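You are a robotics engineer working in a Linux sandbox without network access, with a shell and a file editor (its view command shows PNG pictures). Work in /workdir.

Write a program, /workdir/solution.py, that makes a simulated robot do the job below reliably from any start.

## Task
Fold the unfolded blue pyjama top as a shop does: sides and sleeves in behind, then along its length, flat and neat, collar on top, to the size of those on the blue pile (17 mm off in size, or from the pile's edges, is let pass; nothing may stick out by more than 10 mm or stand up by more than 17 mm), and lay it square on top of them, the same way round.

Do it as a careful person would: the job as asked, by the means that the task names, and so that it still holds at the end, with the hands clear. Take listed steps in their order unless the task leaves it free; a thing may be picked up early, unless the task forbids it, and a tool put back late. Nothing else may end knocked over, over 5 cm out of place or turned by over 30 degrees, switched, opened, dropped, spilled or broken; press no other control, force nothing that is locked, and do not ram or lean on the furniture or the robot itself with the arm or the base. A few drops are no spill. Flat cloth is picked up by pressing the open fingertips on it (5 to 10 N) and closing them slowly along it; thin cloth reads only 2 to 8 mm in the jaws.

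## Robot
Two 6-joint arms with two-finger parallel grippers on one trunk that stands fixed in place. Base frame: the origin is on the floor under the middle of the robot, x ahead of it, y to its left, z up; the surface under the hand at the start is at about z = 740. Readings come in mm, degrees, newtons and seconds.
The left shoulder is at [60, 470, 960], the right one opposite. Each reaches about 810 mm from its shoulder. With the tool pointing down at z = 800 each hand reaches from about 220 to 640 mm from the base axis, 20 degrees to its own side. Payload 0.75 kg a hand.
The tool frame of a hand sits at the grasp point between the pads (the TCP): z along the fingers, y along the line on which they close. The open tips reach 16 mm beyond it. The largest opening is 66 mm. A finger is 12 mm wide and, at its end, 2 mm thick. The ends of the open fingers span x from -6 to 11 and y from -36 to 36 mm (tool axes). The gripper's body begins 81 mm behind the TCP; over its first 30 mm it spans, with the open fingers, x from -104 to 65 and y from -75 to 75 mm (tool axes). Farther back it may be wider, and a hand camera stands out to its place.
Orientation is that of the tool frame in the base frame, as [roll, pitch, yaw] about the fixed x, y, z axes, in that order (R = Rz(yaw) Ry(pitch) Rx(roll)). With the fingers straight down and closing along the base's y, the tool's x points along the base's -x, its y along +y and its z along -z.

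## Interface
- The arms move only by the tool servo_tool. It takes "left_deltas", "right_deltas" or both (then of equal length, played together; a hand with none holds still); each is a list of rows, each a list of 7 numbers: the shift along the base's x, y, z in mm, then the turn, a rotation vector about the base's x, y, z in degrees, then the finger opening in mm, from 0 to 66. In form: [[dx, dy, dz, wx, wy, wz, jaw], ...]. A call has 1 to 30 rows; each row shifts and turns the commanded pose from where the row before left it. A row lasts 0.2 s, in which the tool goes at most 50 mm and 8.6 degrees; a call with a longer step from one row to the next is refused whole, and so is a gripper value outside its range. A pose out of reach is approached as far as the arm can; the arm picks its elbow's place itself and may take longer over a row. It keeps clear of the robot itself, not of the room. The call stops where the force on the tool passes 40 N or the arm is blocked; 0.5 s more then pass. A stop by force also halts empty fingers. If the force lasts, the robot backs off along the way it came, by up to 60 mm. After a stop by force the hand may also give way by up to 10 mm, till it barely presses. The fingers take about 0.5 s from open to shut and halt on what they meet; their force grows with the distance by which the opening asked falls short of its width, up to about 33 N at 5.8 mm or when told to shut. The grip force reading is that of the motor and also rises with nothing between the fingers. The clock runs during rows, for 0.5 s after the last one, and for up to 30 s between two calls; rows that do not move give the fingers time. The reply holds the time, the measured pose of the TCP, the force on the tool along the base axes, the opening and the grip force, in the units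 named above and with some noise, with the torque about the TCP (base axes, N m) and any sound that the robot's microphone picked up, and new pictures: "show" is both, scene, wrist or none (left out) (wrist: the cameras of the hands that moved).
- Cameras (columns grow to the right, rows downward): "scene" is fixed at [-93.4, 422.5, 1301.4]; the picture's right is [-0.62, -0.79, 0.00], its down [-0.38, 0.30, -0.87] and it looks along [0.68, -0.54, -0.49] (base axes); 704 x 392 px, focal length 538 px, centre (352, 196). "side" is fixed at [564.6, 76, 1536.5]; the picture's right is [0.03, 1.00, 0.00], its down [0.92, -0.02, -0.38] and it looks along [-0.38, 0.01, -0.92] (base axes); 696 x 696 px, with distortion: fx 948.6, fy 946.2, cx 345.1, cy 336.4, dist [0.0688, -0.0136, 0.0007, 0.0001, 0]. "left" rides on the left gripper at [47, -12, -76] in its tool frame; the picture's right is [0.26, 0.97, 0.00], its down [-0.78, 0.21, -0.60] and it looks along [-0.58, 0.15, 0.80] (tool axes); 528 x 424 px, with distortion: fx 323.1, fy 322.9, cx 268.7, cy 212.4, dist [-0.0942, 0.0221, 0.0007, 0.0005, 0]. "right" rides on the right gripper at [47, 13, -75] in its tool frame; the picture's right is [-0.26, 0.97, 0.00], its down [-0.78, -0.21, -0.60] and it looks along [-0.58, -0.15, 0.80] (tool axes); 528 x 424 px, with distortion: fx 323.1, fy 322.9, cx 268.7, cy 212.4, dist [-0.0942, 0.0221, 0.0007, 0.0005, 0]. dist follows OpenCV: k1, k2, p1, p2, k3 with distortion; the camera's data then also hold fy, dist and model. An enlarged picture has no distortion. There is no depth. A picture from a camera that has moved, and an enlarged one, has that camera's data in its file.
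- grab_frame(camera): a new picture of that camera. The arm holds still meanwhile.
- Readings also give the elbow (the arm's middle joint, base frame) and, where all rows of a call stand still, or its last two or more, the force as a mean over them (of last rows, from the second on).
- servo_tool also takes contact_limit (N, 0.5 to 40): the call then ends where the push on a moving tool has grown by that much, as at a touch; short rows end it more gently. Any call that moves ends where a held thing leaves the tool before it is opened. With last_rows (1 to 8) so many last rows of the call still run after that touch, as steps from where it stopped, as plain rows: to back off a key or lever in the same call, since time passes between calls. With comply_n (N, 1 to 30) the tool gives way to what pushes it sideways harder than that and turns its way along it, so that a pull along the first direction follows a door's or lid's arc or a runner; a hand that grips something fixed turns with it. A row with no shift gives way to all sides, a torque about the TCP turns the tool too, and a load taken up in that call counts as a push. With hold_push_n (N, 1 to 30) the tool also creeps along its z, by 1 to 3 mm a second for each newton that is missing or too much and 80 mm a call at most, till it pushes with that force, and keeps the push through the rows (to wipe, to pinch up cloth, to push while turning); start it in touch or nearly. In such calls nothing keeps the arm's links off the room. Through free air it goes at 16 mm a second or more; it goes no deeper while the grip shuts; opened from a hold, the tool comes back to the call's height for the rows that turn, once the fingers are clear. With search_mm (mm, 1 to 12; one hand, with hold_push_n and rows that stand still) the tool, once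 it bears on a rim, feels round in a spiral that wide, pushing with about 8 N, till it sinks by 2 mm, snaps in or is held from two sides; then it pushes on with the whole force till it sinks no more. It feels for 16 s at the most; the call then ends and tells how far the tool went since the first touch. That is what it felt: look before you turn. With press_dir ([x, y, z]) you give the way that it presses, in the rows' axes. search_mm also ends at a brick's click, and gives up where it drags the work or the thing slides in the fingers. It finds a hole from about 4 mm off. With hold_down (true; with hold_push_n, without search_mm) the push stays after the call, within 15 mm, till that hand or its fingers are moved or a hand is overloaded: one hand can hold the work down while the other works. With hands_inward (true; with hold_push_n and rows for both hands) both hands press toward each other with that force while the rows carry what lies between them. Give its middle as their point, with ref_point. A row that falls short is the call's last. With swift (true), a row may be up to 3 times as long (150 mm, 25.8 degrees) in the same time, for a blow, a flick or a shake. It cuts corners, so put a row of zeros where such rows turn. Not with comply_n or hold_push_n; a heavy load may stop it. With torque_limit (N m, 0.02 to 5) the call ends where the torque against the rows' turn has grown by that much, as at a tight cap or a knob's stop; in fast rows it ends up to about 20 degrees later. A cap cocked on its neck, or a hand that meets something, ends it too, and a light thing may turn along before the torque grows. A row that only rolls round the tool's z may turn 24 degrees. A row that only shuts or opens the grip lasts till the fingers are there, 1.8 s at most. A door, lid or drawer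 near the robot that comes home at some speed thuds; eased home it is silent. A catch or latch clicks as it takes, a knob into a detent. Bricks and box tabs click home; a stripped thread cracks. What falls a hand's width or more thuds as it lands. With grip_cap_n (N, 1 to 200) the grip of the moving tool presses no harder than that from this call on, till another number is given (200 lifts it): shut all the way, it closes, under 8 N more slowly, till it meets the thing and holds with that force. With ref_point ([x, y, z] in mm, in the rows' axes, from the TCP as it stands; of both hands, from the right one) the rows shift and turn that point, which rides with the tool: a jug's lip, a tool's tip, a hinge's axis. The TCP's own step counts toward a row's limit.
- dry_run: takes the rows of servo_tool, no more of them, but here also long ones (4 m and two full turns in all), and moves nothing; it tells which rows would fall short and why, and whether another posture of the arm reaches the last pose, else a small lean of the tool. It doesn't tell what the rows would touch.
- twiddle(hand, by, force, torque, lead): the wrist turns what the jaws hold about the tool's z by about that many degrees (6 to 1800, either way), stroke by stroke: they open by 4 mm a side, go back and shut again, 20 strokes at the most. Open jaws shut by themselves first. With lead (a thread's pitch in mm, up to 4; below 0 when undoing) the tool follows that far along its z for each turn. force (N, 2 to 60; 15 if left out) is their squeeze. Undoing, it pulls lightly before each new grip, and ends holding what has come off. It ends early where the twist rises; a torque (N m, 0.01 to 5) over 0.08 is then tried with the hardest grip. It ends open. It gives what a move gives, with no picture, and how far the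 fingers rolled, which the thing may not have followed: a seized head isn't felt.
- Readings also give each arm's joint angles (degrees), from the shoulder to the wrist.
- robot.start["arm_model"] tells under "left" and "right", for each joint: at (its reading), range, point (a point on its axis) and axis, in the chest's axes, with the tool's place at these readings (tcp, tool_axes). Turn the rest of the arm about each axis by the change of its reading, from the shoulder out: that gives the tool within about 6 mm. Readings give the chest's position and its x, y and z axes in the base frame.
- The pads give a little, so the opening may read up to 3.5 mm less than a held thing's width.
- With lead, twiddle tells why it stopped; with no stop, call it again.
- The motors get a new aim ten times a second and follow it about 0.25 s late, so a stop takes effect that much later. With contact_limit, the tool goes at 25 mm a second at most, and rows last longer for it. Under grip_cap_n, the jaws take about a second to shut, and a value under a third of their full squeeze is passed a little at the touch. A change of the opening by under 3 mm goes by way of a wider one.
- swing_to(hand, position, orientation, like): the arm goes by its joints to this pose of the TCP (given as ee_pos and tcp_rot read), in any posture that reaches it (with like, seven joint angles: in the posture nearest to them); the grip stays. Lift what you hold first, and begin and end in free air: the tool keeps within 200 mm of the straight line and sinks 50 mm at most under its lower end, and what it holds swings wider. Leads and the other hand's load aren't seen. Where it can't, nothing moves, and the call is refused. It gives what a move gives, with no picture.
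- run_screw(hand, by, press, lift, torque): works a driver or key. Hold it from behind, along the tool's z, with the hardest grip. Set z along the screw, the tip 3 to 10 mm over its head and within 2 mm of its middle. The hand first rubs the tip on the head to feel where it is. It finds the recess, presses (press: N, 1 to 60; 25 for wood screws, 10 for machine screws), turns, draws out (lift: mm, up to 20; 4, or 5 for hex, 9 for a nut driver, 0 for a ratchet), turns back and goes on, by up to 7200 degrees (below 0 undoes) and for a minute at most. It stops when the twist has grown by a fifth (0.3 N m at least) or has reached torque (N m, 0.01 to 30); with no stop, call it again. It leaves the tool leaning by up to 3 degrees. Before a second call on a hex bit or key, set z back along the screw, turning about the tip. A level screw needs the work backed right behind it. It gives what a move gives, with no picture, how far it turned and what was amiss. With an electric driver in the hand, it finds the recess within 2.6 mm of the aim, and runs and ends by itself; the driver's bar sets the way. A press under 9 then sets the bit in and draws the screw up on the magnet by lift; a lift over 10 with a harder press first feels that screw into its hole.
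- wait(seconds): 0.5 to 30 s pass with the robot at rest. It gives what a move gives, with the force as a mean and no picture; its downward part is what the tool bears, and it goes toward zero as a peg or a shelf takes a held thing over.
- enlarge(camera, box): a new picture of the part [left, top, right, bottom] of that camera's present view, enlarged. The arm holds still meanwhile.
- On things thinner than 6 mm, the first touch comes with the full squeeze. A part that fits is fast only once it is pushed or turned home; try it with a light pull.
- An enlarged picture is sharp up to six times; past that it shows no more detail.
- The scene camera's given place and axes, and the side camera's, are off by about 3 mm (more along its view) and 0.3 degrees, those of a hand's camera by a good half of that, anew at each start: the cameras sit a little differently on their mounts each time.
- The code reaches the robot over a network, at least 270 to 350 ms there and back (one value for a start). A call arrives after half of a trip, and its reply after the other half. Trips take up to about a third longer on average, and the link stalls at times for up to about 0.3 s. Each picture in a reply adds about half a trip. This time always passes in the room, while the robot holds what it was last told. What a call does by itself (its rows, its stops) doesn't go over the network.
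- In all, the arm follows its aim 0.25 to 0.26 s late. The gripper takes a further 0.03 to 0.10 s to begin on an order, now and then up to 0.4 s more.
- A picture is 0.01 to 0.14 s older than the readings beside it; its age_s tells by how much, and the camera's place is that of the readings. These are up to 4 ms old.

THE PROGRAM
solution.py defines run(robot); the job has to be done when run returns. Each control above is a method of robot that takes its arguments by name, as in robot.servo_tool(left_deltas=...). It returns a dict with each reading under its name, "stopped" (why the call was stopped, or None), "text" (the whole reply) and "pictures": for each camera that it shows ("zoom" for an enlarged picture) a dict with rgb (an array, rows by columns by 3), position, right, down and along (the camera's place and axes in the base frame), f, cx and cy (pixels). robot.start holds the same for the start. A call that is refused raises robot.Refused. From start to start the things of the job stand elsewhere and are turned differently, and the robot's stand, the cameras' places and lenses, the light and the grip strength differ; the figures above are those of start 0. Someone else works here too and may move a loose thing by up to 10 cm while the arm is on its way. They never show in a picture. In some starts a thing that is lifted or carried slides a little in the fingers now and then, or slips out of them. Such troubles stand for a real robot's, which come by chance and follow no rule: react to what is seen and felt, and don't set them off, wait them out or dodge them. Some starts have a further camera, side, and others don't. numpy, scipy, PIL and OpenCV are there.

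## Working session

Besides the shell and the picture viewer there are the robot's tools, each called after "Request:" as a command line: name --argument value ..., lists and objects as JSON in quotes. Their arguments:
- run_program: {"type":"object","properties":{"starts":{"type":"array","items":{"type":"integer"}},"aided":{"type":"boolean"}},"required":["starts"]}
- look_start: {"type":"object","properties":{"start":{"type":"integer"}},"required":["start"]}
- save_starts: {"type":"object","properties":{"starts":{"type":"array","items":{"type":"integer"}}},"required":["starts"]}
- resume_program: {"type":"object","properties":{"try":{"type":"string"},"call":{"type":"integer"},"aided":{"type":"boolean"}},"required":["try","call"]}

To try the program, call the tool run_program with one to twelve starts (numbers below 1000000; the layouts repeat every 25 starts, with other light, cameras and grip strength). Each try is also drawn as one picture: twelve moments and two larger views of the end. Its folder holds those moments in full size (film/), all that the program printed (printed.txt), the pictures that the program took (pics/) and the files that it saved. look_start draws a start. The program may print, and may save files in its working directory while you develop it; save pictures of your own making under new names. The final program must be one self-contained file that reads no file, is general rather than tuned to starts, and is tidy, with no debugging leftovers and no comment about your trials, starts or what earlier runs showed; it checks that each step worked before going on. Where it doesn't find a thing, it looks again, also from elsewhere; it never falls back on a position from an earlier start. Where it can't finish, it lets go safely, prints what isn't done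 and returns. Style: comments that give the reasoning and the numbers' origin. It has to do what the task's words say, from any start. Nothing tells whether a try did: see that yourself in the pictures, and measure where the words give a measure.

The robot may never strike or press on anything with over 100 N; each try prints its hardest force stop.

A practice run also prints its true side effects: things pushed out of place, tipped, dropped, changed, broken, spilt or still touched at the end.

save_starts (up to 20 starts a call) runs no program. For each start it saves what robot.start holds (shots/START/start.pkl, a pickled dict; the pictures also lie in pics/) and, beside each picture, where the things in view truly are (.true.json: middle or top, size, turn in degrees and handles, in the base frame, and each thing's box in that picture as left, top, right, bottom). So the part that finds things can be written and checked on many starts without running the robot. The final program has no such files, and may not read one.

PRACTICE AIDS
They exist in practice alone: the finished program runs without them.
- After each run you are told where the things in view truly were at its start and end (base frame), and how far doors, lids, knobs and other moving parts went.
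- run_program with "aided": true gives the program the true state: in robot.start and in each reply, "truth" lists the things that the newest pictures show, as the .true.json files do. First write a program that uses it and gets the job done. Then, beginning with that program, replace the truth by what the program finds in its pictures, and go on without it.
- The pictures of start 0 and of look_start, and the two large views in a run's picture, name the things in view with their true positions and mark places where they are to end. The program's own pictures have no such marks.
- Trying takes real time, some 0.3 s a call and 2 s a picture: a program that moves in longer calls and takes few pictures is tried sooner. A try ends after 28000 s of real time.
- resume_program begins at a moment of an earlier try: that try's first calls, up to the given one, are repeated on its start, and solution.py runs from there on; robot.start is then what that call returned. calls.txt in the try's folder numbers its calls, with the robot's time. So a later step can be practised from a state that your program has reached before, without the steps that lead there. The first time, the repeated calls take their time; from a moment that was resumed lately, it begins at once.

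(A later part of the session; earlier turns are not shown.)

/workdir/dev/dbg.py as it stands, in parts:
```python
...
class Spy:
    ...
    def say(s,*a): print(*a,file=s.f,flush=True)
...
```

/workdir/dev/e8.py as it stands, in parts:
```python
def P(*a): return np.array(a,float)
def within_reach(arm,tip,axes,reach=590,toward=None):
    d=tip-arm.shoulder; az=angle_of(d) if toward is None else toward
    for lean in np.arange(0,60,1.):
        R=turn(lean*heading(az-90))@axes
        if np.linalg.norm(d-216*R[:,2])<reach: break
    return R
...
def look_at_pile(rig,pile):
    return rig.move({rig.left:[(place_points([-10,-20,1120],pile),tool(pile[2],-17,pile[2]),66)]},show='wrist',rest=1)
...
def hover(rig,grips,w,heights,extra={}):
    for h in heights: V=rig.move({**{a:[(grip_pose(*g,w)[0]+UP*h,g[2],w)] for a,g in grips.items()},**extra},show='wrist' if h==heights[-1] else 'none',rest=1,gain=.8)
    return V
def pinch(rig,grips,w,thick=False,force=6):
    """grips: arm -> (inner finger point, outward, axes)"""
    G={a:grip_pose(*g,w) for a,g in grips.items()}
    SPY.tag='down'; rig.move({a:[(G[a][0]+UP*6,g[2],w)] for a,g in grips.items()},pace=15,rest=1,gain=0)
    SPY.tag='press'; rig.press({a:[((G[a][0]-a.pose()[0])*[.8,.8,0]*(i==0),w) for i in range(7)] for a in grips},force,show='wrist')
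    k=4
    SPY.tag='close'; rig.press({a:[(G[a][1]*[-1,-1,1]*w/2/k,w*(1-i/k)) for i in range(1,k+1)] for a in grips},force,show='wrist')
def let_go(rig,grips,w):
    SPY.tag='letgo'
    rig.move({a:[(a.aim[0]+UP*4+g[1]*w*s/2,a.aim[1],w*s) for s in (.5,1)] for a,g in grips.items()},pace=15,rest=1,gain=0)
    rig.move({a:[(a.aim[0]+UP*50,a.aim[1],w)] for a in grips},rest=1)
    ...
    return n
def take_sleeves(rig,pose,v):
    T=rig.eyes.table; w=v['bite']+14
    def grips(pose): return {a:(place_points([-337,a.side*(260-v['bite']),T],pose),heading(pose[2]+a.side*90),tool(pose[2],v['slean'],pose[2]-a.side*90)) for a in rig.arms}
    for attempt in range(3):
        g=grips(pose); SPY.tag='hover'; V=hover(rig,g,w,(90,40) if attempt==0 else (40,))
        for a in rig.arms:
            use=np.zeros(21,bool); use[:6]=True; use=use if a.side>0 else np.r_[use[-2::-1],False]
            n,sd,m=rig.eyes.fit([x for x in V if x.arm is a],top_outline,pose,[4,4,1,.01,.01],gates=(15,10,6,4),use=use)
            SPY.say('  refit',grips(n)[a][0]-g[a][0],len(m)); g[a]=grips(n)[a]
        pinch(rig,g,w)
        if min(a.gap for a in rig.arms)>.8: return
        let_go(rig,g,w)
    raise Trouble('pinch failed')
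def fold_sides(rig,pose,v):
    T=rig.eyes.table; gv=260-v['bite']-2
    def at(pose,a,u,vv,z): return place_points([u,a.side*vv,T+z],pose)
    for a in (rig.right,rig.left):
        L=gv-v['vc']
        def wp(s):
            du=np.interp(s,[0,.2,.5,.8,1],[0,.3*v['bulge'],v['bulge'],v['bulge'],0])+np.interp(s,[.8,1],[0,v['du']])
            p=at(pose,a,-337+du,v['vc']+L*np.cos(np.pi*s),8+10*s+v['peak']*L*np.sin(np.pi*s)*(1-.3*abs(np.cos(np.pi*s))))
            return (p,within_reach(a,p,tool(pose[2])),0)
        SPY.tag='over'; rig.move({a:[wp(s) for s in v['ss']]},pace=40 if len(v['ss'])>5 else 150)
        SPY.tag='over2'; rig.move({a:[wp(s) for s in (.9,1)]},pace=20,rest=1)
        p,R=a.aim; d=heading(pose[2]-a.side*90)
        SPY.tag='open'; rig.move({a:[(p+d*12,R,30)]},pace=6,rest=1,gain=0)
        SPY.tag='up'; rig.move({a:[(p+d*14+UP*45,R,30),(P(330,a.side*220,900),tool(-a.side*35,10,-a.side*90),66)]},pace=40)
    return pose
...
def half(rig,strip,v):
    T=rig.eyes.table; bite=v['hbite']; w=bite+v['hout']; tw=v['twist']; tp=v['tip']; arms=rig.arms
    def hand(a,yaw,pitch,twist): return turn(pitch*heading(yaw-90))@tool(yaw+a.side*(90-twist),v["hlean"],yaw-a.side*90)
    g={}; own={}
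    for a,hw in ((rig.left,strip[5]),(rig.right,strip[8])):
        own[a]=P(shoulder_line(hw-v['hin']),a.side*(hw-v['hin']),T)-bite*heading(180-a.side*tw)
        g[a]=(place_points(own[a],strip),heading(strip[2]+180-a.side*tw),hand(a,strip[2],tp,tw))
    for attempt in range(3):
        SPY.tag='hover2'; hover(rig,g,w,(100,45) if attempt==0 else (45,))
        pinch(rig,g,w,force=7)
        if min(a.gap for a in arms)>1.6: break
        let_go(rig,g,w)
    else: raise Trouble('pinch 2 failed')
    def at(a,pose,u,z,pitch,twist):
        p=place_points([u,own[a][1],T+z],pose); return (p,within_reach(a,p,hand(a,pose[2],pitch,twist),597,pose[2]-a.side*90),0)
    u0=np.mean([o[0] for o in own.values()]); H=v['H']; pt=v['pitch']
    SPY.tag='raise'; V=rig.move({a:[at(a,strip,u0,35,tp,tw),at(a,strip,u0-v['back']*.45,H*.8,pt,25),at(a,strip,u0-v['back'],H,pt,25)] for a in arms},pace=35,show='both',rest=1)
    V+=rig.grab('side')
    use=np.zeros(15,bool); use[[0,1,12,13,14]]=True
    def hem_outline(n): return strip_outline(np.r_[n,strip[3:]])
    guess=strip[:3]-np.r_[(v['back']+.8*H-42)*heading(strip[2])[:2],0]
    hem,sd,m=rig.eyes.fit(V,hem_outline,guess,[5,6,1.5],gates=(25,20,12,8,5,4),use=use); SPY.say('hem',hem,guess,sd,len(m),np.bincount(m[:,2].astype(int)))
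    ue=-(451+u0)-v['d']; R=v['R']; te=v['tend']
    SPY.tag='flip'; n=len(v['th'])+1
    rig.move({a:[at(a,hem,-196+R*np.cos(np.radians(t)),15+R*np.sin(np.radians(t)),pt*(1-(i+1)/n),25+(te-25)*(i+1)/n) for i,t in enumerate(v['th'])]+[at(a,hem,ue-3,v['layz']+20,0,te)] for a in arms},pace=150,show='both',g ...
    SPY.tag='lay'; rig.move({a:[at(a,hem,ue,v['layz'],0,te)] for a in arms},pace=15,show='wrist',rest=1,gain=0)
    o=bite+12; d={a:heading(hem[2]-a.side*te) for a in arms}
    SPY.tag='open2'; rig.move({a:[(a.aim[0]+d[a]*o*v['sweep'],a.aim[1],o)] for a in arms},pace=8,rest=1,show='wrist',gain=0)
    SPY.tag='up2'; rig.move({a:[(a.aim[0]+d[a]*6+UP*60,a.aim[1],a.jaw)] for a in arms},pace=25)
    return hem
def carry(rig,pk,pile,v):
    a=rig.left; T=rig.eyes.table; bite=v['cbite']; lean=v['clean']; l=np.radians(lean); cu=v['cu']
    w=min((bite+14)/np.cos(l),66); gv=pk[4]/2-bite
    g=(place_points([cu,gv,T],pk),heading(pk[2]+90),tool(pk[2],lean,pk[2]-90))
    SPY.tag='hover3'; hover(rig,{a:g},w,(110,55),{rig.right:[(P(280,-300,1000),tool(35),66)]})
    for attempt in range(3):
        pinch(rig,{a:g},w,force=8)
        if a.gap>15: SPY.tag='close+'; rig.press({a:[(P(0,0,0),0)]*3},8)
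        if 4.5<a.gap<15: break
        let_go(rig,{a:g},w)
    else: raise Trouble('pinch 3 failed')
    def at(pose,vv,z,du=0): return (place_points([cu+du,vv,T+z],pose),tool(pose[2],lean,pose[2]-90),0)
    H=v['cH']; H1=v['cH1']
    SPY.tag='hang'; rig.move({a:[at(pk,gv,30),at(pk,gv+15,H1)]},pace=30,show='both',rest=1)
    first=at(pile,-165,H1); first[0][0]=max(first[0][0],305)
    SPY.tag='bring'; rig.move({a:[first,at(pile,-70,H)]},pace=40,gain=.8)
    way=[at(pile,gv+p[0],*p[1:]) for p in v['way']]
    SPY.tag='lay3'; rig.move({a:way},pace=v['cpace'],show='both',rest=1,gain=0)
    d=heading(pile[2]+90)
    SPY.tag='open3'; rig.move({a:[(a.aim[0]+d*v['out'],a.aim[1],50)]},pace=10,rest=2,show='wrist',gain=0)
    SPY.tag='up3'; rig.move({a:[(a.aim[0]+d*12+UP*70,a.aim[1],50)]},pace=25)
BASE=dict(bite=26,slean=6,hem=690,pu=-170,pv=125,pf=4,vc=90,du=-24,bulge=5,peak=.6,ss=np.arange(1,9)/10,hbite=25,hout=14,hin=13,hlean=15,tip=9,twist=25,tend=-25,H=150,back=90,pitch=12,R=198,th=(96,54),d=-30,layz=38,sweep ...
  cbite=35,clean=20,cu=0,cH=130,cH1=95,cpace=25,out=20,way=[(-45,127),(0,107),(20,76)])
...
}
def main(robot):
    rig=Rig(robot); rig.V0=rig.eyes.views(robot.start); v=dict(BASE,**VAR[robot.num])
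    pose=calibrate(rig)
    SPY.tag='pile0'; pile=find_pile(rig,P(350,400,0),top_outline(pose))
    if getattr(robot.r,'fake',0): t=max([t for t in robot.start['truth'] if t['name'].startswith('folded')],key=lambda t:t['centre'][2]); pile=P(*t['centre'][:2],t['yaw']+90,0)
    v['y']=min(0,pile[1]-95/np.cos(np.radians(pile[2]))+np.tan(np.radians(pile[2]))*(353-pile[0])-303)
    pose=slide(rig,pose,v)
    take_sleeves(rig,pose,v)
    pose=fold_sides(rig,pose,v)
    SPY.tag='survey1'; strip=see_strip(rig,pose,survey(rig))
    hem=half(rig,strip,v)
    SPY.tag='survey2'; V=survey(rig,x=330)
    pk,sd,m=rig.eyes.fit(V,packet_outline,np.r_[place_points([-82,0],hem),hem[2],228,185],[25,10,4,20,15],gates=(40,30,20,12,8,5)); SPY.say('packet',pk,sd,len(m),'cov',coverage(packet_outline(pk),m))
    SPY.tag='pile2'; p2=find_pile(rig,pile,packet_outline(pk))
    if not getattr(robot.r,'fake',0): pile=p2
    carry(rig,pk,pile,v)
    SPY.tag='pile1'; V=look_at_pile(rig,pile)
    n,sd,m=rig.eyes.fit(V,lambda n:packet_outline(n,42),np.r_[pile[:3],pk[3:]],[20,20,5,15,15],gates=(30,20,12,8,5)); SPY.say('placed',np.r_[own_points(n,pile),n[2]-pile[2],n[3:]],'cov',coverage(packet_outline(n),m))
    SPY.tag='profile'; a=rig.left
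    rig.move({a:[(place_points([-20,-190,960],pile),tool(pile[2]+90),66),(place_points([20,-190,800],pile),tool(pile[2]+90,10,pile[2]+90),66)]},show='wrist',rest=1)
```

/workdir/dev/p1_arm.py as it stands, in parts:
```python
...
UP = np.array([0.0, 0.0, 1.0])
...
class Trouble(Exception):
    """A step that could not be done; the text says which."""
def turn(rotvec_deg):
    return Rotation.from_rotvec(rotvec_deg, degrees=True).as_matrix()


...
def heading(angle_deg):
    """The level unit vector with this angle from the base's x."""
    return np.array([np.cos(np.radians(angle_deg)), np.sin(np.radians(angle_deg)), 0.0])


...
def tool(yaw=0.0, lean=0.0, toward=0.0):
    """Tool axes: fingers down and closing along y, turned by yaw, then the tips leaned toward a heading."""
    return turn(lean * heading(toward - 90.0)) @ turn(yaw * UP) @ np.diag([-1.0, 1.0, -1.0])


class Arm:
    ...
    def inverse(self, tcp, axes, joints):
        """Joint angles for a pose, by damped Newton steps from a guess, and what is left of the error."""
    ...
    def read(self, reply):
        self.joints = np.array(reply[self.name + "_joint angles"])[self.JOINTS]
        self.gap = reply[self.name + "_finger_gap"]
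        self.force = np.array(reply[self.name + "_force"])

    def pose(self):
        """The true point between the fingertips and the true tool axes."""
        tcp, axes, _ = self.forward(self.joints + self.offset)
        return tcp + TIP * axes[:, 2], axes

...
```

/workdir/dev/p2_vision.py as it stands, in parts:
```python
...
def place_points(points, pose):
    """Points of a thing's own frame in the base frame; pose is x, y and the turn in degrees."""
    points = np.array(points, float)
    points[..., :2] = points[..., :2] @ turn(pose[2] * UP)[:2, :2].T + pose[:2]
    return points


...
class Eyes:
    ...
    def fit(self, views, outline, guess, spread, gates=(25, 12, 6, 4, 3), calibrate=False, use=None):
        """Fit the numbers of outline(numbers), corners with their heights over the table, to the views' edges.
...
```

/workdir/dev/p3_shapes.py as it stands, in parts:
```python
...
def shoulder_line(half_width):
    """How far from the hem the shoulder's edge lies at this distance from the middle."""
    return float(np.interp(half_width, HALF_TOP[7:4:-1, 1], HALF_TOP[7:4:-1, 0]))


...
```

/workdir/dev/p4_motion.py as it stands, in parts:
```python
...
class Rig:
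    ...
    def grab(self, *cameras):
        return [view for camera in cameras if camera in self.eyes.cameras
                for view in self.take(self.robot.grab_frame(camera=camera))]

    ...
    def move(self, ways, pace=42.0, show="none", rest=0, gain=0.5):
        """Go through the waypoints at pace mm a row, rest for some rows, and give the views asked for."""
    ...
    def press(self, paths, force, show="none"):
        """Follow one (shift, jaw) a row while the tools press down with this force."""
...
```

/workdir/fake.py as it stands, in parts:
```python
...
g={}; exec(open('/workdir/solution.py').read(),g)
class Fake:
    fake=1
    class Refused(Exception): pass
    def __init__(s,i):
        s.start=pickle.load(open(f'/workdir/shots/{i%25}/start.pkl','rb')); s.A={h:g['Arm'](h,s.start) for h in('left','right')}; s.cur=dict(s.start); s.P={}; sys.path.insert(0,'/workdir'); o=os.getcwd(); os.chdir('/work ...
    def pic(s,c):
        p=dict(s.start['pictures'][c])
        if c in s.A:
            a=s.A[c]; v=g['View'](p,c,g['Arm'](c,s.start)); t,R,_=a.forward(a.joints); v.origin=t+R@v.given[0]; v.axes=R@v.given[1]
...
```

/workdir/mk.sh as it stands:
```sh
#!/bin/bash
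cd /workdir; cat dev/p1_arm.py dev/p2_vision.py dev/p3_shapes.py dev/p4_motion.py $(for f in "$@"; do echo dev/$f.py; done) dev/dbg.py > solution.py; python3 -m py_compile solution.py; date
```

```bash
cd /workdir; python3 - <<'E'
s=open('dev/e8.py').read()
import re
# sleeves: retry per hand
a=s.index('def take_sleeves'); b=s.index('def fold_sides')
s=s[:a]+'''def take_sleeves(rig,pose,v):
    T=rig.eyes.table; w=v['bite']+14; todo=list(rig.arms)
    def grips(pose): return {a:(place_points([-337,a.side*(260-v['bite']),T],pose),heading(pose[2]+a.side*90),tool(pose[2],v['slean'],pose[2]-a.side*90)) for a in todo}
    for attempt in range(3):
        g=grips(pose); SPY.tag='hover'; V=hover(rig,g,w,(90,40) if attempt==0 else (40,))
        for a in todo:
            use=np.zeros(21,bool); use[:6]=True; use=use if a.side>0 else np.r_[use[-2::-1],False]
            n,sd,m=rig.eyes.fit([x for x in V if x.arm is a],top_outline,pose,[4,4,1,.01,.01],gates=(15,10,6,4),use=use)
            SPY.say('  refit',grips(n)[a][0]-g[a][0],len(m)); g[a]=grips(n)[a]
        pinch(rig,g,w)
        todo=[a for a in todo if a.gap<(1.6 if attempt<2 else .8)]
        if not todo: return
        let_go(rig,{a:g[a] for a in todo},w)
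    raise Trouble('pinch failed')
'''+s[b:]
a=s.index('    g={}; own={}\n'); b=s.index('    def at(a,pose,u,z,pitch,twist)')
s=s[:a]+'''    g={}; own={}; todo=list(arms)
    def first(a): return turn(-a.side*tw*UP)@hand(a,strip[2],tp,0)
    for a,hw in ((rig.left,strip[5]),(rig.right,strip[8])):
        own[a]=P(shoulder_line(hw)+bite,a.side*(hw-v['hin']),T)
        g[a]=(place_points(own[a],strip),heading(strip[2]+180),first(a))
    for attempt in range(3):
        h={a:g[a] for a in todo}
        SPY.tag='hover2'; hover(rig,h,w,(100,45) if attempt==0 else (45,))
        pinch(rig,h,w,force=7)
        todo=[a for a in todo if a.gap<1.6]
        if not todo: break
        let_go(rig,{a:g[a] for a in todo},w)
    else: raise Trouble('pinch 2 failed')
'''+s[b:]
s=s.replace("[at(a,strip,u0,35,tp,tw),","[(at(a,strip,u0,35,tp,tw)[0],first(a),0),")
a=s.index('BASE=dict'); b=s.index('def main')
s=s[:a]+'''def carry_fold(rig,pk,pile,v):
    a=rig.left; T=rig.eyes.table; bite=v['fbite']; lean=v['flean']
    w=min((bite+14)/np.cos(np.radians(lean)),66); gu=-pk[3]/2+bite
    g=(place_points([gu,0,T],pk),heading(pk[2]+180),tool(pk[2]-90,lean,pk[2]))
    SPY.tag='hover3'; hover(rig,{a:g},w,(110,55),{rig.right:[(P(200,-420,950),tool(35),66)]})
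    for attempt in range(3):
        pinch(rig,{a:g},w,force=8)
        if a.gap>15: SPY.tag='close+'; rig.press({a:[(P(0,0,0),0)]*3},8)
        if 2<a.gap<15: break
        let_go(rig,{a:g},w)
    else: raise Trouble('pinch 3 failed')
    def at(pose,u,z,lean): return (place_points([u,0,T+z],pose),tool(pose[2]-90,lean,pose[2]),0)
    H=v['fH']
    SPY.tag='hang'; rig.move({a:[at(pk,gu,50,lean),at(pk,gu+50,160,5),at(pk,gu+110,H,0)]},pace=30,show='both',rest=1); rig.grab('side')
    SPY.tag='bring'; rig.move({a:[at(pile,v['fu'],H,0)]},pace=35,gain=.8,rest=2,show='both'); rig.grab('side')
    gu=-112+bite+v['fend']; z=v['fz']
    SPY.tag='lay3a'; rig.move({a:[at(pile,v['fu']-10,v['fH2'],0),at(pile,(v['fu']+gu)/2,(v['fH2']+z)/2,lean/2)]},pace=25,show='both',gain=.5); rig.grab('side')
    SPY.tag='lay3'; rig.move({a:[at(pile,gu+25,z+8,lean),at(pile,gu,z,lean)]},pace=20,show='both',rest=1,gain=0); rig.grab('side')
    d=heading(pile[2]+180)
    SPY.tag='open3'; rig.move({a:[(a.aim[0]+d*v['out'],a.aim[1],50)]},pace=10,rest=2,show='wrist',gain=0)
    SPY.tag='up3'; rig.move({a:[(a.aim[0]+d*6+UP*70,a.aim[1],50)]},pace=25)
BASE=dict(bite=26,slean=0,hem=705,pu=-175,pv=115,pf=4,vc=90,du=-21,bulge=5,peak=.6,ss=np.arange(1,9)/10,hbite=25,hout=16,hin=15,hlean=17,tip=6,twist=15,tend=-25,H=150,back=95,pitch=12,R=198,th=(96,54),d=-14,layz=38,sweep=.45,
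  cbite=42,clean=20,cu=0,cH=130,cH1=90,cpace=25,out=20,way=[(-45,127),(0,107),(20,76)],
  fold=False,fbite=30,flean=15,fH=275,fu=125,fH2=235,fz=66,fend=-12)
T10=dict(tip=10,hem=712); T0=dict(tip=0,hem=700)
VAR={307:dict(T10,fold=True),
 318:dict(T0,fold=True,fbite=22,flean=8),
 324:dict(fold=True,fu=145,fH2=215),
 301:dict(T10,fold=True,fbite=38,fu=105),
 310:dict(fold=True,fz=80,fend=-20),
 314:dict(T0,fold=True,fz=56,fend=-5),
 300:dict(T10),
 320:dict(cH=110,cH1=80,way=[(-45,105),(0,90),(20,66)]),
 302:dict(T0,cu=-15),
 323:dict(cu=12,cH=105,cH1=70,way=[(-45,90),(0,75),(20,62)]),
}
'''+s[b:]
s=s.replace("    carry(rig,pk,pile,v)\n","    (carry_fold if v['fold'] else carry)(rig,pk,pile,v)\n")
s=s.replace("SPY.tag='pile1'; V=look_at_pile(rig,pile)","SPY.tag='pile1'; V=look_at_pile(rig,pile)+rig.grab('side')")
open('dev/e9.py','w').write(s)
E
./mk.sh e9; for s in 307 301 314 323; do python3 fake.py $s; done; tail -12 /tmp/fake_start307/log.txt | cut -c1-150
```

```text
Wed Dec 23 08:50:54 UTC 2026
#41 84.6s rt3 pinch down | l [349.2  -9.6 749.7] e=[ 3.  -4.3 -2.4] F=[-0.4 -0.1 -0.2] gap=45.55215193804365
#42 86.8s rt3 pinch press | l [346.8  -6.3 749.7] e=[ 0.7 -1.  -2.4] F=[-0.4 -0.1 -0.2] gap=45.55215193804365
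#43 88.4s rt3 pinch close | l [368.8  -5.8 743.7] e=[21.9  0.5 -6. ] F=[-0.4 -0.1 -0.2] gap=6
#44 91.6s rt4 carry_fold hang | l [ 416.5   63.5 1020.9] e=[-62.6  68.7   5.9] F=[-0.4 -0.1 -0.2] gap=6
#46 95.4s rt4 carry_fold bring | l [557.  545.9 917.1] e=[110.2 113.6 -97.8] F=[-0.4 -0.1 -0.2] gap=6
#48 97.8s rt4 carry_fold lay3a | l [389.9 400.4 893.2] e=[48.9 -3.6  2.7] F=[-0.4 -0.1 -0.2] gap=6
#50 100.4s rt4 carry_fold lay3 | l [286.7 356.5 788.4] e=[ 51.5 -19.2 -17.5] F=[-0.4 -0.1 -0.2] gap=6
#52 102.0s rt4 carry_fold open3 | l [263.5 347.6 787.6] e=[ 47.6 -22.9 -18.3] F=[-0.4 -0.1 -0.2] gap=50.0
#53 103.4s rt4 carry_fold up3 | l [235.7 352.7 875.2] e=[ 25.6 -16.3  -0.8] F=[-0.4 -0.1 -0.2] gap=50.0
#54 107.2s rt4 look_at_pile pile1 | l [ 276.7  389.9 1128.7] e=[-44.8  11.8   8.7] F=[-0.4 -0.1 -0.2] gap=66.0
placed [  0.   0.   0. 228. 185.] cov 0.0
#56 111.6s rt5 main profile | l [430.1 189.5 799.1] e=[ 35.6 -32.2  -0.9] F=[-0.4 -0.1 -0.2] gap=66.0
```

```bash
cd /workdir; tail -24 /tmp/fake_start307/log.txt | cut -c1-200 | head -14; tail -12 /tmp/fake_start323/log.txt | cut -c1-150
```

```text
#30 62.2s rt2 half raise | l [218.7  87.4 910.4] e=[ 8.4 12.8 20.5] F=[-0.4 -0.1 -0.2] gap=6 | r [ 223.4 -107.6  907.9] e=[ 13.  -22.2  18. ] F=[-0.2 -0.1 -0.2] gap=6
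hem [535.1  -5.2   0. ] [535.1  -5.2   0. ] [5.  6.  1.5] 0 []
#32 64.8s rt3 half flip | l [504.6  82.7 814.1] e=[ 6.7  7.9 16.1] F=[-0.4 -0.1 -0.2] gap=6 | r [ 502.7 -100.4  823.1] e=[  4.7 -15.1  25.1] F=[-0.2 -0.1 -0.2] gap=6
#33 66.2s rt3 half lay | l [504.1  74.4 783.2] e=[ 3.3 -0.4  5.2] F=[-0.4 -0.1 -0.2] gap=6 | r [505.  -85.  786.6] e=[4.1 0.2 8.6] F=[-0.2 -0.1 -0.2] gap=6
#34 67.8s rt3 half open2 | l [517.8  83.8 783.8] e=[1.8 2.  5.8] F=[-0.4 -0.1 -0.2] gap=37.0 | r [518.4 -95.  787.4] e=[ 2.3 -2.7  9.5] F=[-0.2 -0.1 -0.2] gap=37.0
#35 69.2s rt3 half up2 | l [520.7  90.9 863.1] e=[-0.7  6.6 25.1] F=[-0.4 -0.1 -0.2] gap=37.0 | r [ 517.2 -105.7  866.1] e=[ -4.3 -10.9  28.2] F=[-0.2 -0.1 -0.2] gap=37.0
#36 74.6s rt3 survey survey2 | l [ 318.1  203.3 1008.4] e=[-11.9  13.3 -11.6] F=[-0.4 -0.1 -0.2] gap=66.0 | r [ 313.1 -210.3 1007.1] e=[-16.9 -20.3 -12.9] F=[-0.2 -0.1 -0.2] gap=66.0
packet [453.1  -5.3   0.  228.  185. ] [25. 10.  4. 20. 15.] 0 cov 0.0
#38 77.2s rt3 look_at_pile pile2 | l [ 309.4  386.3 1106.4] e=[-12.1   8.2 -13.6] F=[-0.4 -0.1 -0.2] gap=66.0
pile [424.3 133.6 -28.9  -2. ] [0.34, 0.34868421052631576]
#39 81.4s rt3 hover hover3 | l [352.8 -17.9 854.1] e=[  6.6 -12.5  -2. ] F=[-0.4 -0.1 -0.2] gap=45.55215193804365 | r [ 197.9 -425.3  934.1] e=[ -2.1  -5.3 -15.9] F=[-0.2 -0.1 -0.2] gap=66.0
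#40 82.8s rt3 hover hover3 | l [350.7  -8.  793.7] e=[ 4.5 -2.6 -7.4] F=[-0.4 -0.1 -0.2] gap=45.55215193804365 | r [ 198.2 -419.9  952. ] e=[-1.8  0.1  2. ] F=[-0.2 -0.1 -0.2] gap=66.0
#41 84.6s rt3 pinch down | l [349.2  -9.6 749.7] e=[ 3.  -4.3 -2.4] F=[-0.4 -0.1 -0.2] gap=45.55215193804365
#42 86.8s rt3 pinch press | l [346.8  -6.3 749.7] e=[ 0.7 -1.  -2.4] F=[-0.4 -0.1 -0.2] gap=45.55215193804365
#40 81.2s rt3 hover hover3 | l [462.8  21.8 798.4] e=[ 3.2 -3.9 -7. ] F=[ 0.3 -0.3  0.2] gap=59.59395525865108 | r [ 282.1 -297.4  994.3] e=[ 2.1  2.6
#41 83.0s rt3 pinch down | l [461.9  21.  754.3] e=[ 2.2 -4.8 -2.1] F=[ 0.3 -0.3  0.2] gap=59.59395525865108
#42 85.2s rt3 pinch press | l [460.1  24.8 754.3] e=[ 0.5 -1.  -2.1] F=[ 0.3 -0.3  0.2] gap=59.59395525865108
#43 86.8s rt3 pinch close | l [460.   -3.2 744.1] e=[ -0.1 -28.  -10.2] F=[ 0.3 -0.3  0.2] gap=6
#44 88.4s rt3 carry hang | l [462.7  13.3 839.6] e=[ 2.9  1.5 29.8] F=[ 0.3 -0.3  0.2] gap=6
#45 90.8s rt3 carry bring | l [373.1 275.  818.7] e=[  2.5  -4.7 -26.1] F=[ 0.3 -0.3  0.2] gap=6
#46 93.2s rt4 carry lay3 | l [366.5 421.4 779.8] e=[  3.2   1.4 -22. ] F=[ 0.3 -0.3  0.2] gap=6
#47 94.8s rt4 carry open3 | l [367.6 443.1 788.7] e=[  5.4   3.1 -13.2] F=[ 0.3 -0.3  0.2] gap=50.0
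#48 96.2s rt4 carry up3 | l [357.3 461.6 863.5] e=[-4.3  9.6 -8.4] F=[ 0.3 -0.3  0.2] gap=50.0
#49 98.6s rt4 look_at_pile pile1 | l [ 305.8  358.1 1115.2] e=[-40.3  29.6  -4.8] F=[ 0.3 -0.3  0.2] gap=66.0
placed [  0.   0.   0. 228. 185.] cov 0.0
#51 103.0s rt4 main profile | l [417.1 139.8 800.5] e=[ 32.2 -20.5   0.5] F=[ 0.3 -0.3  0.2] gap=66.0
```

```bash
cd /workdir; python3 - <<'E'
s=open('dev/e9.py').read()
s=s.replace("def at(pose,u,z,lean): return (place_points([u,0,T+z],pose),tool(pose[2]-90,lean,pose[2]),0)",
"def at(pose,u,z,lean,vv=0): p=place_points([u,vv,T+z],pose); return (p,within_reach(a,p,tool(pose[2]-90,lean,pose[2])),0)")
s=s.replace("at(pk,gu+50,160,5),at(pk,gu+110,H,0)]","at(pk,gu+15,170,5),at(pk,gu+30,H,0,25)]")
open('dev/e9.py','w').write(s)
s=open('fake.py').read()
s=s.replace("class Fake:","""g['Arm'].LAG=g['Arm'].SAG=g['Arm'].SAG_PER_MM=np.zeros(6)
_rows=g['Arm'].rows
def rows(a,path,stride=1.):
    q=a.joints
    for tip,axes,jaw in path:
        q,e=a.inverse(tip-16*axes[:,2],axes,q)
        if e>1: print('plan unreachable',g['SPY'].tag,a.name,tip,round(e))
    return _rows(a,path,stride)
g['Arm'].rows=rows
class Fake:""")
open('fake.py','w').write(s)
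E
./mk.sh e9; for s in 307 301 314 323 300 319 312; do python3 fake.py $s 2>&1 | head -5; done; tail -12 /tmp/fake_start307/log.txt | cut -c1-150
```

```text
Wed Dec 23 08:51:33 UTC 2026
jump up right [350.6  28.  830.2] [ -1.6 -16.7  30.6   0.4 -14.9  -6. ]
jump up right [336.   34.1 826.7] [ -1.6 -17.4  32.1   0.5 -15.7  -6.1]
Traceback (most recent call last):
  File "<string>", line 781, in run
  File "<string>", line 714, in main
KeyError: 319

Traceback (most recent call last):
  File "<string>", line 781, in run
  File "<string>", line 714, in main
KeyError: 312

#41 84.6s rt3 pinch down | l [345.9  -6.1 752.2] e=[ 0. -0. -0.] F=[-0.4 -0.1 -0.2] gap=45.55215193804365
#42 86.8s rt3 pinch press | l [345.9  -6.1 752.2] e=[ 0. -0. -0.] F=[-0.4 -0.1 -0.2] gap=45.55215193804365
#43 88.4s rt4 pinch close | l [367.9  -5.8 746.2] e=[22.   0.2 -6. ] F=[-0.4 -0.1 -0.2] gap=6
#44 91.4s rt4 carry_fold hang | l [ 398.9   18.6 1026.9] e=[-0.3  0.3 11.8] F=[-0.4 -0.1 -0.2] gap=6
#46 95.0s rt4 carry_fold bring | l [ 446.7  432.4 1015.2] e=[-0.  -0.   0.1] F=[-0.4 -0.1 -0.2] gap=6
#48 97.4s rt4 carry_fold lay3a | l [340.9 404.  890.6] e=[-0.   0.   0.1] F=[-0.4 -0.1 -0.2] gap=6
#50 100.0s rt4 carry_fold lay3 | l [235.1 375.7 806.1] e=[-0.1  0.   0.1] F=[-0.4 -0.1 -0.2] gap=6
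#52 101.6s rt4 carry_fold open3 | l [215.8 370.5 806.1] e=[-0.1  0.   0.1] F=[-0.4 -0.1 -0.2] gap=50.0
#53 103.0s rt4 carry_fold up3 | l [210.1 368.9 876.1] e=[-0.  0.  0.] F=[-0.4 -0.1 -0.2] gap=50.0
#54 106.8s rt4 look_at_pile pile1 | l [ 321.6  378.1 1120. ] e=[ 0.1 -0.  -0. ] F=[-0.4 -0.1 -0.2] gap=66.0
placed [  0.   0.   0. 228. 185.] cov 0.0
#56 111.2s rt5 main profile | l [394.4 221.7 800. ] e=[-0.1  0.1 -0. ] F=[-0.4 -0.1 -0.2] gap=66.0
```

Request:
run_program --starts '[307,318,324,301,310,314,300,320,302,323]' --aided true

```text
start 307: the program ran to its end; ended at 134 s after 56 calls; force stops 0; side effects: none; picture: runs/017_start307/film.png
truly, at the start (base frame, mm): unfolded blue pyjama top middle [420.0, -24.0, 742.0], its own corners (two of the hem, then the upper outer ends) [[613.0, 186.0, 742.0], [681.0, -140.0, 742.0], [359.0, -295.0, 743.0], [256.0, 200.0, 743.0]], the middle of its top edge [221.0, -65.0, 742.0], 100% lying open; folded blue pyjama top middle [326.0, 400.0, 771.0], turned -75.0 degrees; folded blue pyjama top middle [325.0, 409.0, 750.0], turned -78.0 degrees
truly, at the end (base frame, mm): unfolded blue pyjama top middle [336.0, 419.0, 801.0], its own corners (two of the hem, then the upper outer ends) [[369.0, 436.0, 783.0], [372.0, 411.0, 783.0], [441.0, 440.0, 778.0], [352.0, 474.0, 782.0]], the middle of its top edge [439.0, 408.0, 787.0], 25% lying open; folded blue pyjama top middle [326.0, 400.0, 771.0], turned -75.0 degrees; folded blue pyjama top middle [325.0, 409.0, 750.0], turned -78.0 degrees; parcel leaflet middle [591.0, 470.0, 873.0], turned 90.0 degrees; pink baby slipper middle [815.0, 315.0, 763.0], turned -86.0 degrees; small brown box back top flap middle [822.0, 142.0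, 754.0], turned to 0.0 degrees (shut 90.0, open 0.0); small brown box right top flap middle [826.0, 170.0, 747.0], turned to -0.0 degrees (shut 90.0, open 0.0)
truly, parts that move: small brown box back top flap turns from 90 (shut) to 0 (open) degrees: 0 at the start, 0 to 0 on the way, 0 at the end; small brown box right top flap turns from 90 (shut) to 0 (open) degrees: -0 at the start, -0 to -0 on the way, -0 at the end; small brown box front top flap turns from 90 (shut) to 0 (open) degrees: 0 at the start, 0 to 0 on the way, 0 at the end; small brown box left top flap turns from 90 (shut) to 0 (open) degrees: 0 at the start, 0 to 0 on the way, 0 at the end; small brown box back wall turns from 90 (shut) to 0 (open) degrees: 178 at the start, 178 to 178 on the way, 178 at the end; small brown box right wall turns from 90 (shut) to 0 (open) degrees: 2 at the start, 2 to 2 on the way, 2 at the end

start 318: the program ran to its end; ended at 127 s after 56 calls; force stops 0; side effects: none; picture: runs/017_start318/film.png
truly, at the start (base frame, mm): unfolded blue pyjama top middle [432.0, -21.0, 742.0], its own corners (two of the hem, then the upper outer ends) [[661.0, 148.0, 742.0], [665.0, -185.0, 742.0], [322.0, -274.0, 742.0], [314.0, 230.0, 743.0]], the middle of its top edge [229.0, -24.0, 742.0], 100% lying open; folded blue pyjama top middle [344.0, 369.0, 771.0], turned -88.0 degrees; folded blue pyjama top middle [343.0, 373.0, 750.0], turned -90.0 degrees
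truly, at the end (base frame, mm): unfolded blue pyjama top middle [359.0, 368.0, 807.0], its own corners (two of the hem, then the upper outer ends) [[397.0, 417.0, 798.0], [395.0, 374.0, 793.0], [431.0, 401.0, 809.0], [426.0, 421.0, 783.0]], the middle of its top edge [435.0, 368.0, 786.0], 24% lying open; folded blue pyjama top middle [344.0, 369.0, 771.0], turned -88.0 degrees; folded blue pyjama top middle [343.0, 373.0, 750.0], turned -90.0 degrees; parcel leaflet middle [591.0, 470.0, 873.0], turned 90.0 degrees
truly, parts that move: small brown box back top flap turns from 90 (shut) to 0 (open) degrees: 0 at the start, 0 to 0 on the way, 0 at the end; small brown box right top flap turns from 90 (shut) to 0 (open) degrees: -0 at the start, -0 to -0 on the way, -0 at the end; small brown box front top flap turns from 90 (shut) to 0 (open) degrees: 0 at the start, 0 to 0 on the way, 0 at the end; small brown box left top flap turns from 90 (shut) to 0 (open) degrees: 0 at the start, 0 to 0 on the way, 0 at the end; small brown box left wall turns from 90 (shut) to 0 (open) degrees: 2 at the start, 2 to 2 on the way, 2 at the end; small brown box back wall turns from 90 (shut) to 0 (open) degrees: 178 at the start, 178 to 178 on the way, 178 at the end

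start 324: the program ran to its end; ended at 125 s after 56 calls; force stops 0; side effects: none; picture: runs/017_start324/film.png
truly, at the start (base frame, mm): unfolded blue pyjama top middle [410.0, -38.0, 742.0], its own corners (two of the hem, then the upper outer ends) [[586.0, 187.0, 742.0], [679.0, -132.0, 742.0], [371.0, -312.0, 743.0], [229.0, 172.0, 743.0]], the middle of its top edge [215.0, -95.0, 742.0], 100% lying open; folded blue pyjama top middle [336.0, 388.0, 771.0], turned -93.0 degrees; folded blue pyjama top middle [335.0, 388.0, 750.0], turned -96.0 degrees
truly, at the end (base frame, mm): unfolded blue pyjama top middle [364.0, 399.0, 797.0], its own corners (two of the hem, then the upper outer ends) [[419.0, 413.0, 783.0], [457.0, 405.0, 781.0], [429.0, 370.0, 809.0], [438.0, 492.0, 741.0]], the middle of its top edge [447.0, 334.0, 795.0], 29% lying open; folded blue pyjama top middle [336.0, 388.0, 771.0], turned -93.0 degrees; folded blue pyjama top middle [335.0, 388.0, 750.0], turned -96.0 degrees; parcel leaflet middle [591.0, 470.0, 873.0], turned 90.0 degrees
truly, parts that move: small brown box back top flap turns from 90 (shut) to 0 (open) degrees: 0 at the start, 0 to 0 on the way, 0 at the end; small brown box right top flap turns from 90 (shut) to 0 (open) degrees: -0 at the start, -0 to -0 on the way, -0 at the end; small brown box front top flap turns from 90 (shut) to 0 (open) degrees: 0 at the start, 0 to 0 on the way, 0 at the end; small brown box left top flap turns from 90 (shut) to 0 (open) degrees: 0 at the start, 0 to 0 on the way, 0 at the end; small brown box left wall turns from 90 (shut) to 0 (open) degrees: 2 at the start, 2 to 2 on the way, 2 at the end; small brown box back wall turns from 90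 (shut) to 0 (open) degrees: 178 at the start, 178 to 178 on the way, 178 at the end; small brown box right wall turns from 90 (shut) to 0 (open) degrees: 2 at the start, 2 to 2 on the way, 2 at the end

start 301: the program ran to its end; ended at 141 s after 62 calls; force stops 0; side effects: none; picture: runs/017_start301/film.png
truly, at the start (base frame, mm): unfolded blue pyjama top middle [436.0, -69.0, 742.0], its own corners (two of the hem, then the upper outer ends) [[628.0, 142.0, 742.0], [697.0, -184.0, 742.0], [376.0, -339.0, 743.0], [273.0, 154.0, 742.0]], the middle of its top edge [238.0, -110.0, 742.0], 100% lying open; folded blue pyjama top middle [328.0, 397.0, 771.0], turned -67.0 degrees; folded blue pyjama top middle [325.0, 400.0, 750.0], turned -70.0 degrees; parcel leaflet middle [591.0, 420.0, 873.0], turned 90.0 degrees
truly, at the end (base frame, mm): unfolded blue pyjama top middle [349.0, 406.0, 803.0], its own corners (two of the hem, then the upper outer ends) [[396.0, 433.0, 783.0], [356.0, 420.0, 783.0], [401.0, 344.0, 783.0], [367.0, 439.0, 783.0]], the middle of its top edge [433.0, 400.0, 785.0], 24% lying open; folded blue pyjama top middle [328.0, 397.0, 771.0], turned -67.0 degrees; folded blue pyjama top middle [325.0, 400.0, 750.0], turned -70.0 degrees; parcel leaflet middle [596.0, 418.0, 873.0], turned 91.0 degrees; pink baby slipper middle [815.0, 264.0, 763.0], turned -86.0 degrees; small brown box right top flap middle [826.0, 120.0, 747.0], turned to -0.0 degrees (shut 90.0, open 0.0); small brown box back top flap middle [822.0, 92.0, 754.0], turned to 0.0 degrees (shut 90.0, open 0.0)
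truly, parts that move: small brown box back top flap turns from 90 (shut) to 0 (open) degrees: 0 at the start, 0 to 0 on the way, 0 at the end; small brown box right top flap turns from 90 (shut) to 0 (open) degrees: -0 at the start, -0 to -0 on the way, -0 at the end; small brown box left top flap turns from 90 (shut) to 0 (open) degrees: 0 at the start, 0 to 0 on the way, 0 at the end; small brown box front top flap turns from 90 (shut) to 0 (open) degrees: 0 at the start, 0 to 0 on the way, 0 at the end; small brown box left wall turns from 90 (shut) to 0 (open) degrees: 2 at the start, 2 to 2 on the way, 2 at the end; small brown box right wall turns from 90 (shut) to 0 (open) degrees: 2 at the start, 2 to 2 on the way, 2 at the end; small brown box back wall turns from 90 (shut) to 0 (open) degrees: 178 at the start, 178 to 178 on the way, 178 at the end

start 310: the program ran to its end; ended at 131 s after 56 calls; force stops 0; side effects: none; picture: runs/017_start310/film.png
truly, at the start (base frame, mm): unfolded blue pyjama top middle [407.0, -57.0, 742.0], its own corners (two of the hem, then the upper outer ends) [[639.0, 109.0, 742.0], [638.0, -224.0, 742.0], [292.0, -309.0, 743.0], [292.0, 196.0, 743.0]], the middle of its top edge [204.0, -57.0, 742.0], 100% lying open; folded blue pyjama top middle [343.0, 382.0, 771.0], turned -89.0 degrees; folded blue pyjama top middle [341.0, 385.0, 750.0], turned -92.0 degrees
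truly, at the end (base frame, mm): unfolded blue pyjama top middle [353.0, 391.0, 800.0], its own corners (two of the hem, then the upper outer ends) [[407.0, 422.0, 783.0], [390.0, 354.0, 786.0], [450.0, 382.0, 782.0], [426.0, 438.0, 784.0]], the middle of its top edge [449.0, 363.0, 786.0], 28% lying open; folded blue pyjama top middle [343.0, 382.0, 771.0], turned -89.0 degrees; folded blue pyjama top middle [341.0, 385.0, 750.0], turned -92.0 degrees; parcel leaflet middle [591.0, 470.0, 873.0], turned 90.0 degrees
truly, parts that move: small brown box back top flap turns from 90 (shut) to 0 (open) degrees: 0 at the start, 0 to 0 on the way, 0 at the end; small brown box right top flap turns from 90 (shut) to 0 (open) degrees: -0 at the start, -0 to -0 on the way, -0 at the end; small brown box front top flap turns from 90 (shut) to 0 (open) degrees: 0 at the start, 0 to 0 on the way, 0 at the end; small brown box left top flap turns from 90 (shut) to 0 (open) degrees: 0 at the start, 0 to 0 on the way, 0 at the end; small brown box back wall turns from 90 (shut) to 0 (open) degrees: 178 at the start, 178 to 178 on the way, 178 at the end; small brown box left wall turns from 90 (shut) to 0 (open) degrees: 2 at the start, 2 to 2 on the way, 2 at the end

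start 314: the program ran to its end; ended at 129 s after 56 calls; force stops 0; side effects: none; picture: runs/017_start314/film.png
truly, at the start (base frame, mm): unfolded blue pyjama top middle [474.0, -83.0, 742.0], its own corners (two of the hem, then the upper outer ends) [[715.0, 70.0, 742.0], [695.0, -262.0, 742.0], [345.0, -328.0, 743.0], [374.0, 176.0, 743.0]], the middle of its top edge [271.0, -71.0, 742.0], 100% lying open; folded blue pyjama top middle [348.0, 359.0, 771.0], turned -86.0 degrees; folded blue pyjama top middle [349.0, 364.0, 750.0], turned -88.0 degrees; parcel leaflet middle [641.0, 420.0, 873.0], turned 90.0 degrees
truly, at the end (base frame, mm): unfolded blue pyjama top middle [379.0, 375.0, 795.0], its own corners (two of the hem, then the upper outer ends) [[429.0, 372.0, 783.0], [433.0, 350.0, 783.0], [491.0, 288.0, 742.0], [399.0, 437.0, 783.0]], the middle of its top edge [469.0, 377.0, 777.0], 29% lying open; folded blue pyjama top middle [348.0, 359.0, 771.0], turned -86.0 degrees; folded blue pyjama top middle [349.0, 364.0, 750.0], turned -88.0 degrees; parcel leaflet middle [641.0, 420.0, 873.0], turned 90.0 degrees
truly, parts that move: small brown box back top flap turns from 90 (shut) to 0 (open) degrees: 0 at the start, 0 to 0 on the way, 0 at the end; small brown box front top flap turns from 90 (shut) to 0 (open) degrees: 0 at the start, 0 to 0 on the way, 0 at the end; small brown box left top flap turns from 90 (shut) to 0 (open) degrees: 0 at the start, 0 to 0 on the way, 0 at the end; small brown box back wall turns from 90 (shut) to 0 (open) degrees: 178 at the start, 178 to 178 on the way, 178 at the end; small brown box right wall turns from 90 (shut) to 0 (open) degrees: 2 at the start, 2 to 2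 on the way, 2 at the end

start 300: the program ran to its end; ended at 118 s after 51 calls; force stops 0; side effects: none; picture: runs/017_start300/film.png
truly, at the start (base frame, mm): unfolded blue pyjama top middle [436.0, 49.0, 742.0], its own corners (two of the hem, then the upper outer ends) [[648.0, 240.0, 742.0], [684.0, -91.0, 742.0], [349.0, -214.0, 743.0], [295.0, 288.0, 743.0]], the middle of its top edge [234.0, 27.0, 742.0], 100% lying open; folded blue pyjama top middle [361.0, 475.0, 771.0], turned -84.0 degrees; folded blue pyjama top middle [361.0, 482.0, 750.0], turned -87.0 degrees; parcel leaflet middle [642.0, 520.0, 873.0], turned 90.0 degrees
truly, at the end (base frame, mm): unfolded blue pyjama top middle [363.0, 467.0, 793.0], its own corners (two of the hem, then the upper outer ends) [[433.0, 560.0, 787.0], [452.0, 412.0, 769.0], [398.0, 387.0, 758.0], [398.0, 511.0, 786.0]], the middle of its top edge [472.0, 474.0, 783.0], 28% lying open; folded blue pyjama top middle [359.0, 496.0, 750.0], turned -86.0 degrees; parcel leaflet middle [642.0, 520.0, 873.0], turned 90.0 degrees
truly, parts that move: small brown box left top flap turns from 90 (shut) to 0 (open) degrees: 0 at the start, 0 to 0 on the way, 0 at the end; small brown box front top flap turns from 90 (shut) to 0 (open) degrees: 0 at the start, 0 to 0 on the way, 0 at the end; small brown box back top flap turns from 90 (shut) to 0 (open) degrees: 0 at the start, 0 to 0 on the way, 0 at the end; small brown box right top flap turns from 90 (shut) to 0 (open) degrees: -0 at the start, -0 to -0 on the way, -0 at the end; small brown box back wall turns from 90 (shut) to 0 (open) degrees: 178 at the start, 178 to 178 on the way, 178 at the end; small brown box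 left wall turns from 90 (shut) to 0 (open) degrees: 2 at the start, 2 to 2 on the way, 2 at the end

start 320: the program ran to its end; ended at 45 s after 19 calls; force stops 0; side effects: none; picture: runs/017_start320/film.png
truly, at the start (base frame, mm): unfolded blue pyjama top middle [415.0, -1.0, 742.0], its own corners (two of the hem, then the upper outer ends) [[627.0, 190.0, 742.0], [663.0, -142.0, 742.0], [328.0, -264.0, 743.0], [274.0, 238.0, 743.0]], the middle of its top edge [213.0, -22.0, 742.0], 100% lying open; folded blue pyjama top middle [326.0, 378.0, 771.0], turned -93.0 degrees; folded blue pyjama top middle [324.0, 378.0, 750.0], turned -96.0 degrees
truly, at the end (base frame, mm): unfolded blue pyjama top middle [468.0, 12.0, 745.0], its own corners (two of the hem, then the upper outer ends) [[694.0, 148.0, 742.0], [687.0, -96.0, 751.0], [349.0, 41.0, 754.0], [360.0, 224.0, 741.0]], the middle of its top edge [271.0, -19.0, 742.0], 75% lying open; folded blue pyjama top middle [326.0, 378.0, 771.0], turned -93.0 degrees; folded blue pyjama top middle [324.0, 378.0, 750.0], turned -96.0 degrees; parcel leaflet middle [591.0, 470.0, 873.0], turned 90.0 degrees
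truly, parts that move: small brown box back top flap turns from 90 (shut) to 0 (open) degrees: 0 at the start, 0 to 0 on the way, 0 at the end; small brown box right top flap turns from 90 (shut) to 0 (open) degrees: -0 at the start, -0 to -0 on the way, -0 at the end; small brown box front top flap turns from 90 (shut) to 0 (open) degrees: 0 at the start, 0 to 0 on the way, 0 at the end; small brown box left top flap turns from 90 (shut) to 0 (open) degrees: 0 at the start, 0 to 0 on the way, 0 at the end; small brown box back wall turns from 90 (shut) to 0 (open) degrees: 178 at the start, 178 to 178 on the way, 178 at the end
^^^^^^^^^^^^^^^^^^^^^^^^^^^^^^^^^^^^^^^^^^^^^^^^^^^^^^^
  File "solution.py", line 513, in move
    raise Trouble("a move was stopped: " + reply["stopped"])
<run_path>.Trouble: a move was stopped: stopped in row 4 (left hand): the held thing left the tool; the commanded pose is now the measured one

start 302: the program ran to its end; ended at 116 s after 51 calls; force stops 0; side effects: none; picture: runs/017_start302/film.png
truly, at the start (base frame, mm): unfolded blue pyjama top middle [437.0, -27.0, 742.0], its own corners (two of the hem, then the upper outer ends) [[647.0, 166.0, 742.0], [687.0, -164.0, 742.0], [354.0, -291.0, 743.0], [292.0, 210.0, 743.0]], the middle of its top edge [236.0, -52.0, 742.0], 100% lying open; folded blue pyjama top middle [332.0, 406.0, 771.0], turned -115.0 degrees; folded blue pyjama top middle [330.0, 415.0, 750.0], turned -118.0 degrees; parcel leaflet middle [591.0, 470.0, 873.0], turned 90.0 degrees
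truly, at the end (base frame, mm): unfolded blue pyjama top middle [320.0, 411.0, 798.0], its own corners (two of the hem, then the upper outer ends) [[393.0, 425.0, 783.0], [343.0, 302.0, 787.0], [346.0, 407.0, 799.0], [359.0, 374.0, 787.0]], the middle of its top edge [417.0, 372.0, 783.0], 28% lying open; folded blue pyjama top middle [332.0, 406.0, 771.0], turned -115.0 degrees; folded blue pyjama top middle [330.0, 415.0, 750.0], turned -118.0 degrees; parcel leaflet middle [591.0, 470.0, 873.0], turned 90.0 degrees
truly, parts that move: small brown box back top flap turns from 90 (shut) to 0 (open) degrees: 0 at the start, 0 to 0 on the way, 0 at the end; small brown box right top flap turns from 90 (shut) to 0 (open) degrees: -0 at the start, -0 to -0 on the way, -0 at the end; small brown box front top flap turns from 90 (shut) to 0 (open) degrees: 0 at the start, 0 to 0 on the way, 0 at the end; small brown box left top flap turns from 90 (shut) to 0 (open) degrees: 0 at the start, 0 to 0 on the way, 0 at the end; small brown box left wall turns from 90 (shut) to 0 (open) degrees: 2 at the start, 2 to 2 on the way, 2 at the end; small brown box back wall turns from 90 (shut) to 0 (open) degrees: 178 at the start, 178 to 178 on the way, 178 at the end

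start 323: the program ran to its end; ended at 119 s after 51 calls; force stops 0; side effects: none; picture: runs/017_start323/film.png
truly, at the start (base frame, mm): unfolded blue pyjama top middle [445.0, -57.0, 742.0], its own corners (two of the hem, then the upper outer ends) [[656.0, 135.0, 742.0], [694.0, -196.0, 742.0], [359.0, -321.0, 743.0], [302.0, 181.0, 743.0]], the middle of its top edge [243.0, -80.0, 742.0], 100% lying open; folded blue pyjama top middle [355.0, 349.0, 771.0], turned -87.0 degrees; folded blue pyjama top middle [354.0, 354.0, 750.0], turned -90.0 degrees
truly, at the end (base frame, mm): unfolded blue pyjama top middle [364.0, 348.0, 794.0], its own corners (two of the hem, then the upper outer ends) [[422.0, 428.0, 788.0], [444.0, 276.0, 786.0], [388.0, 398.0, 804.0], [419.0, 422.0, 800.0]], the middle of its top edge [474.0, 365.0, 766.0], 28% lying open; folded blue pyjama top middle [353.0, 361.0, 771.0], turned -85.0 degrees; folded blue pyjama top middle [355.0, 360.0, 750.0], turned -89.0 degrees; parcel leaflet middle [641.0, 420.0, 873.0], turned 90.0 degrees
truly, parts that move: small brown box back top flap turns from 90 (shut) to 0 (open) degrees: 0 at the start, 0 to 0 on the way, 0 at the end; small brown box back wall turns from 90 (shut) to 0 (open) degrees: 178 at the start, 178 to 178 on the way, 178 at the end; small brown box right wall turns from 90 (shut) to 0 (open) degrees: 2 at the start, 2 to 2 on the way, 2 at the end; small brown box front top flap turns from 90 (shut) to 0 (open) degrees: 0 at the start, 0 to 0 on the way, 0 at the end; small brown box right top flap turns from 90 (shut) to 0 (open) degrees: -0 at the start, -0 to -0 on the way, -0 at the end; small brown box left top flap turns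 from 90 (shut) to 0 (open) degrees: 0 at the start, 0 to 0 on the way, 0 at the end
```

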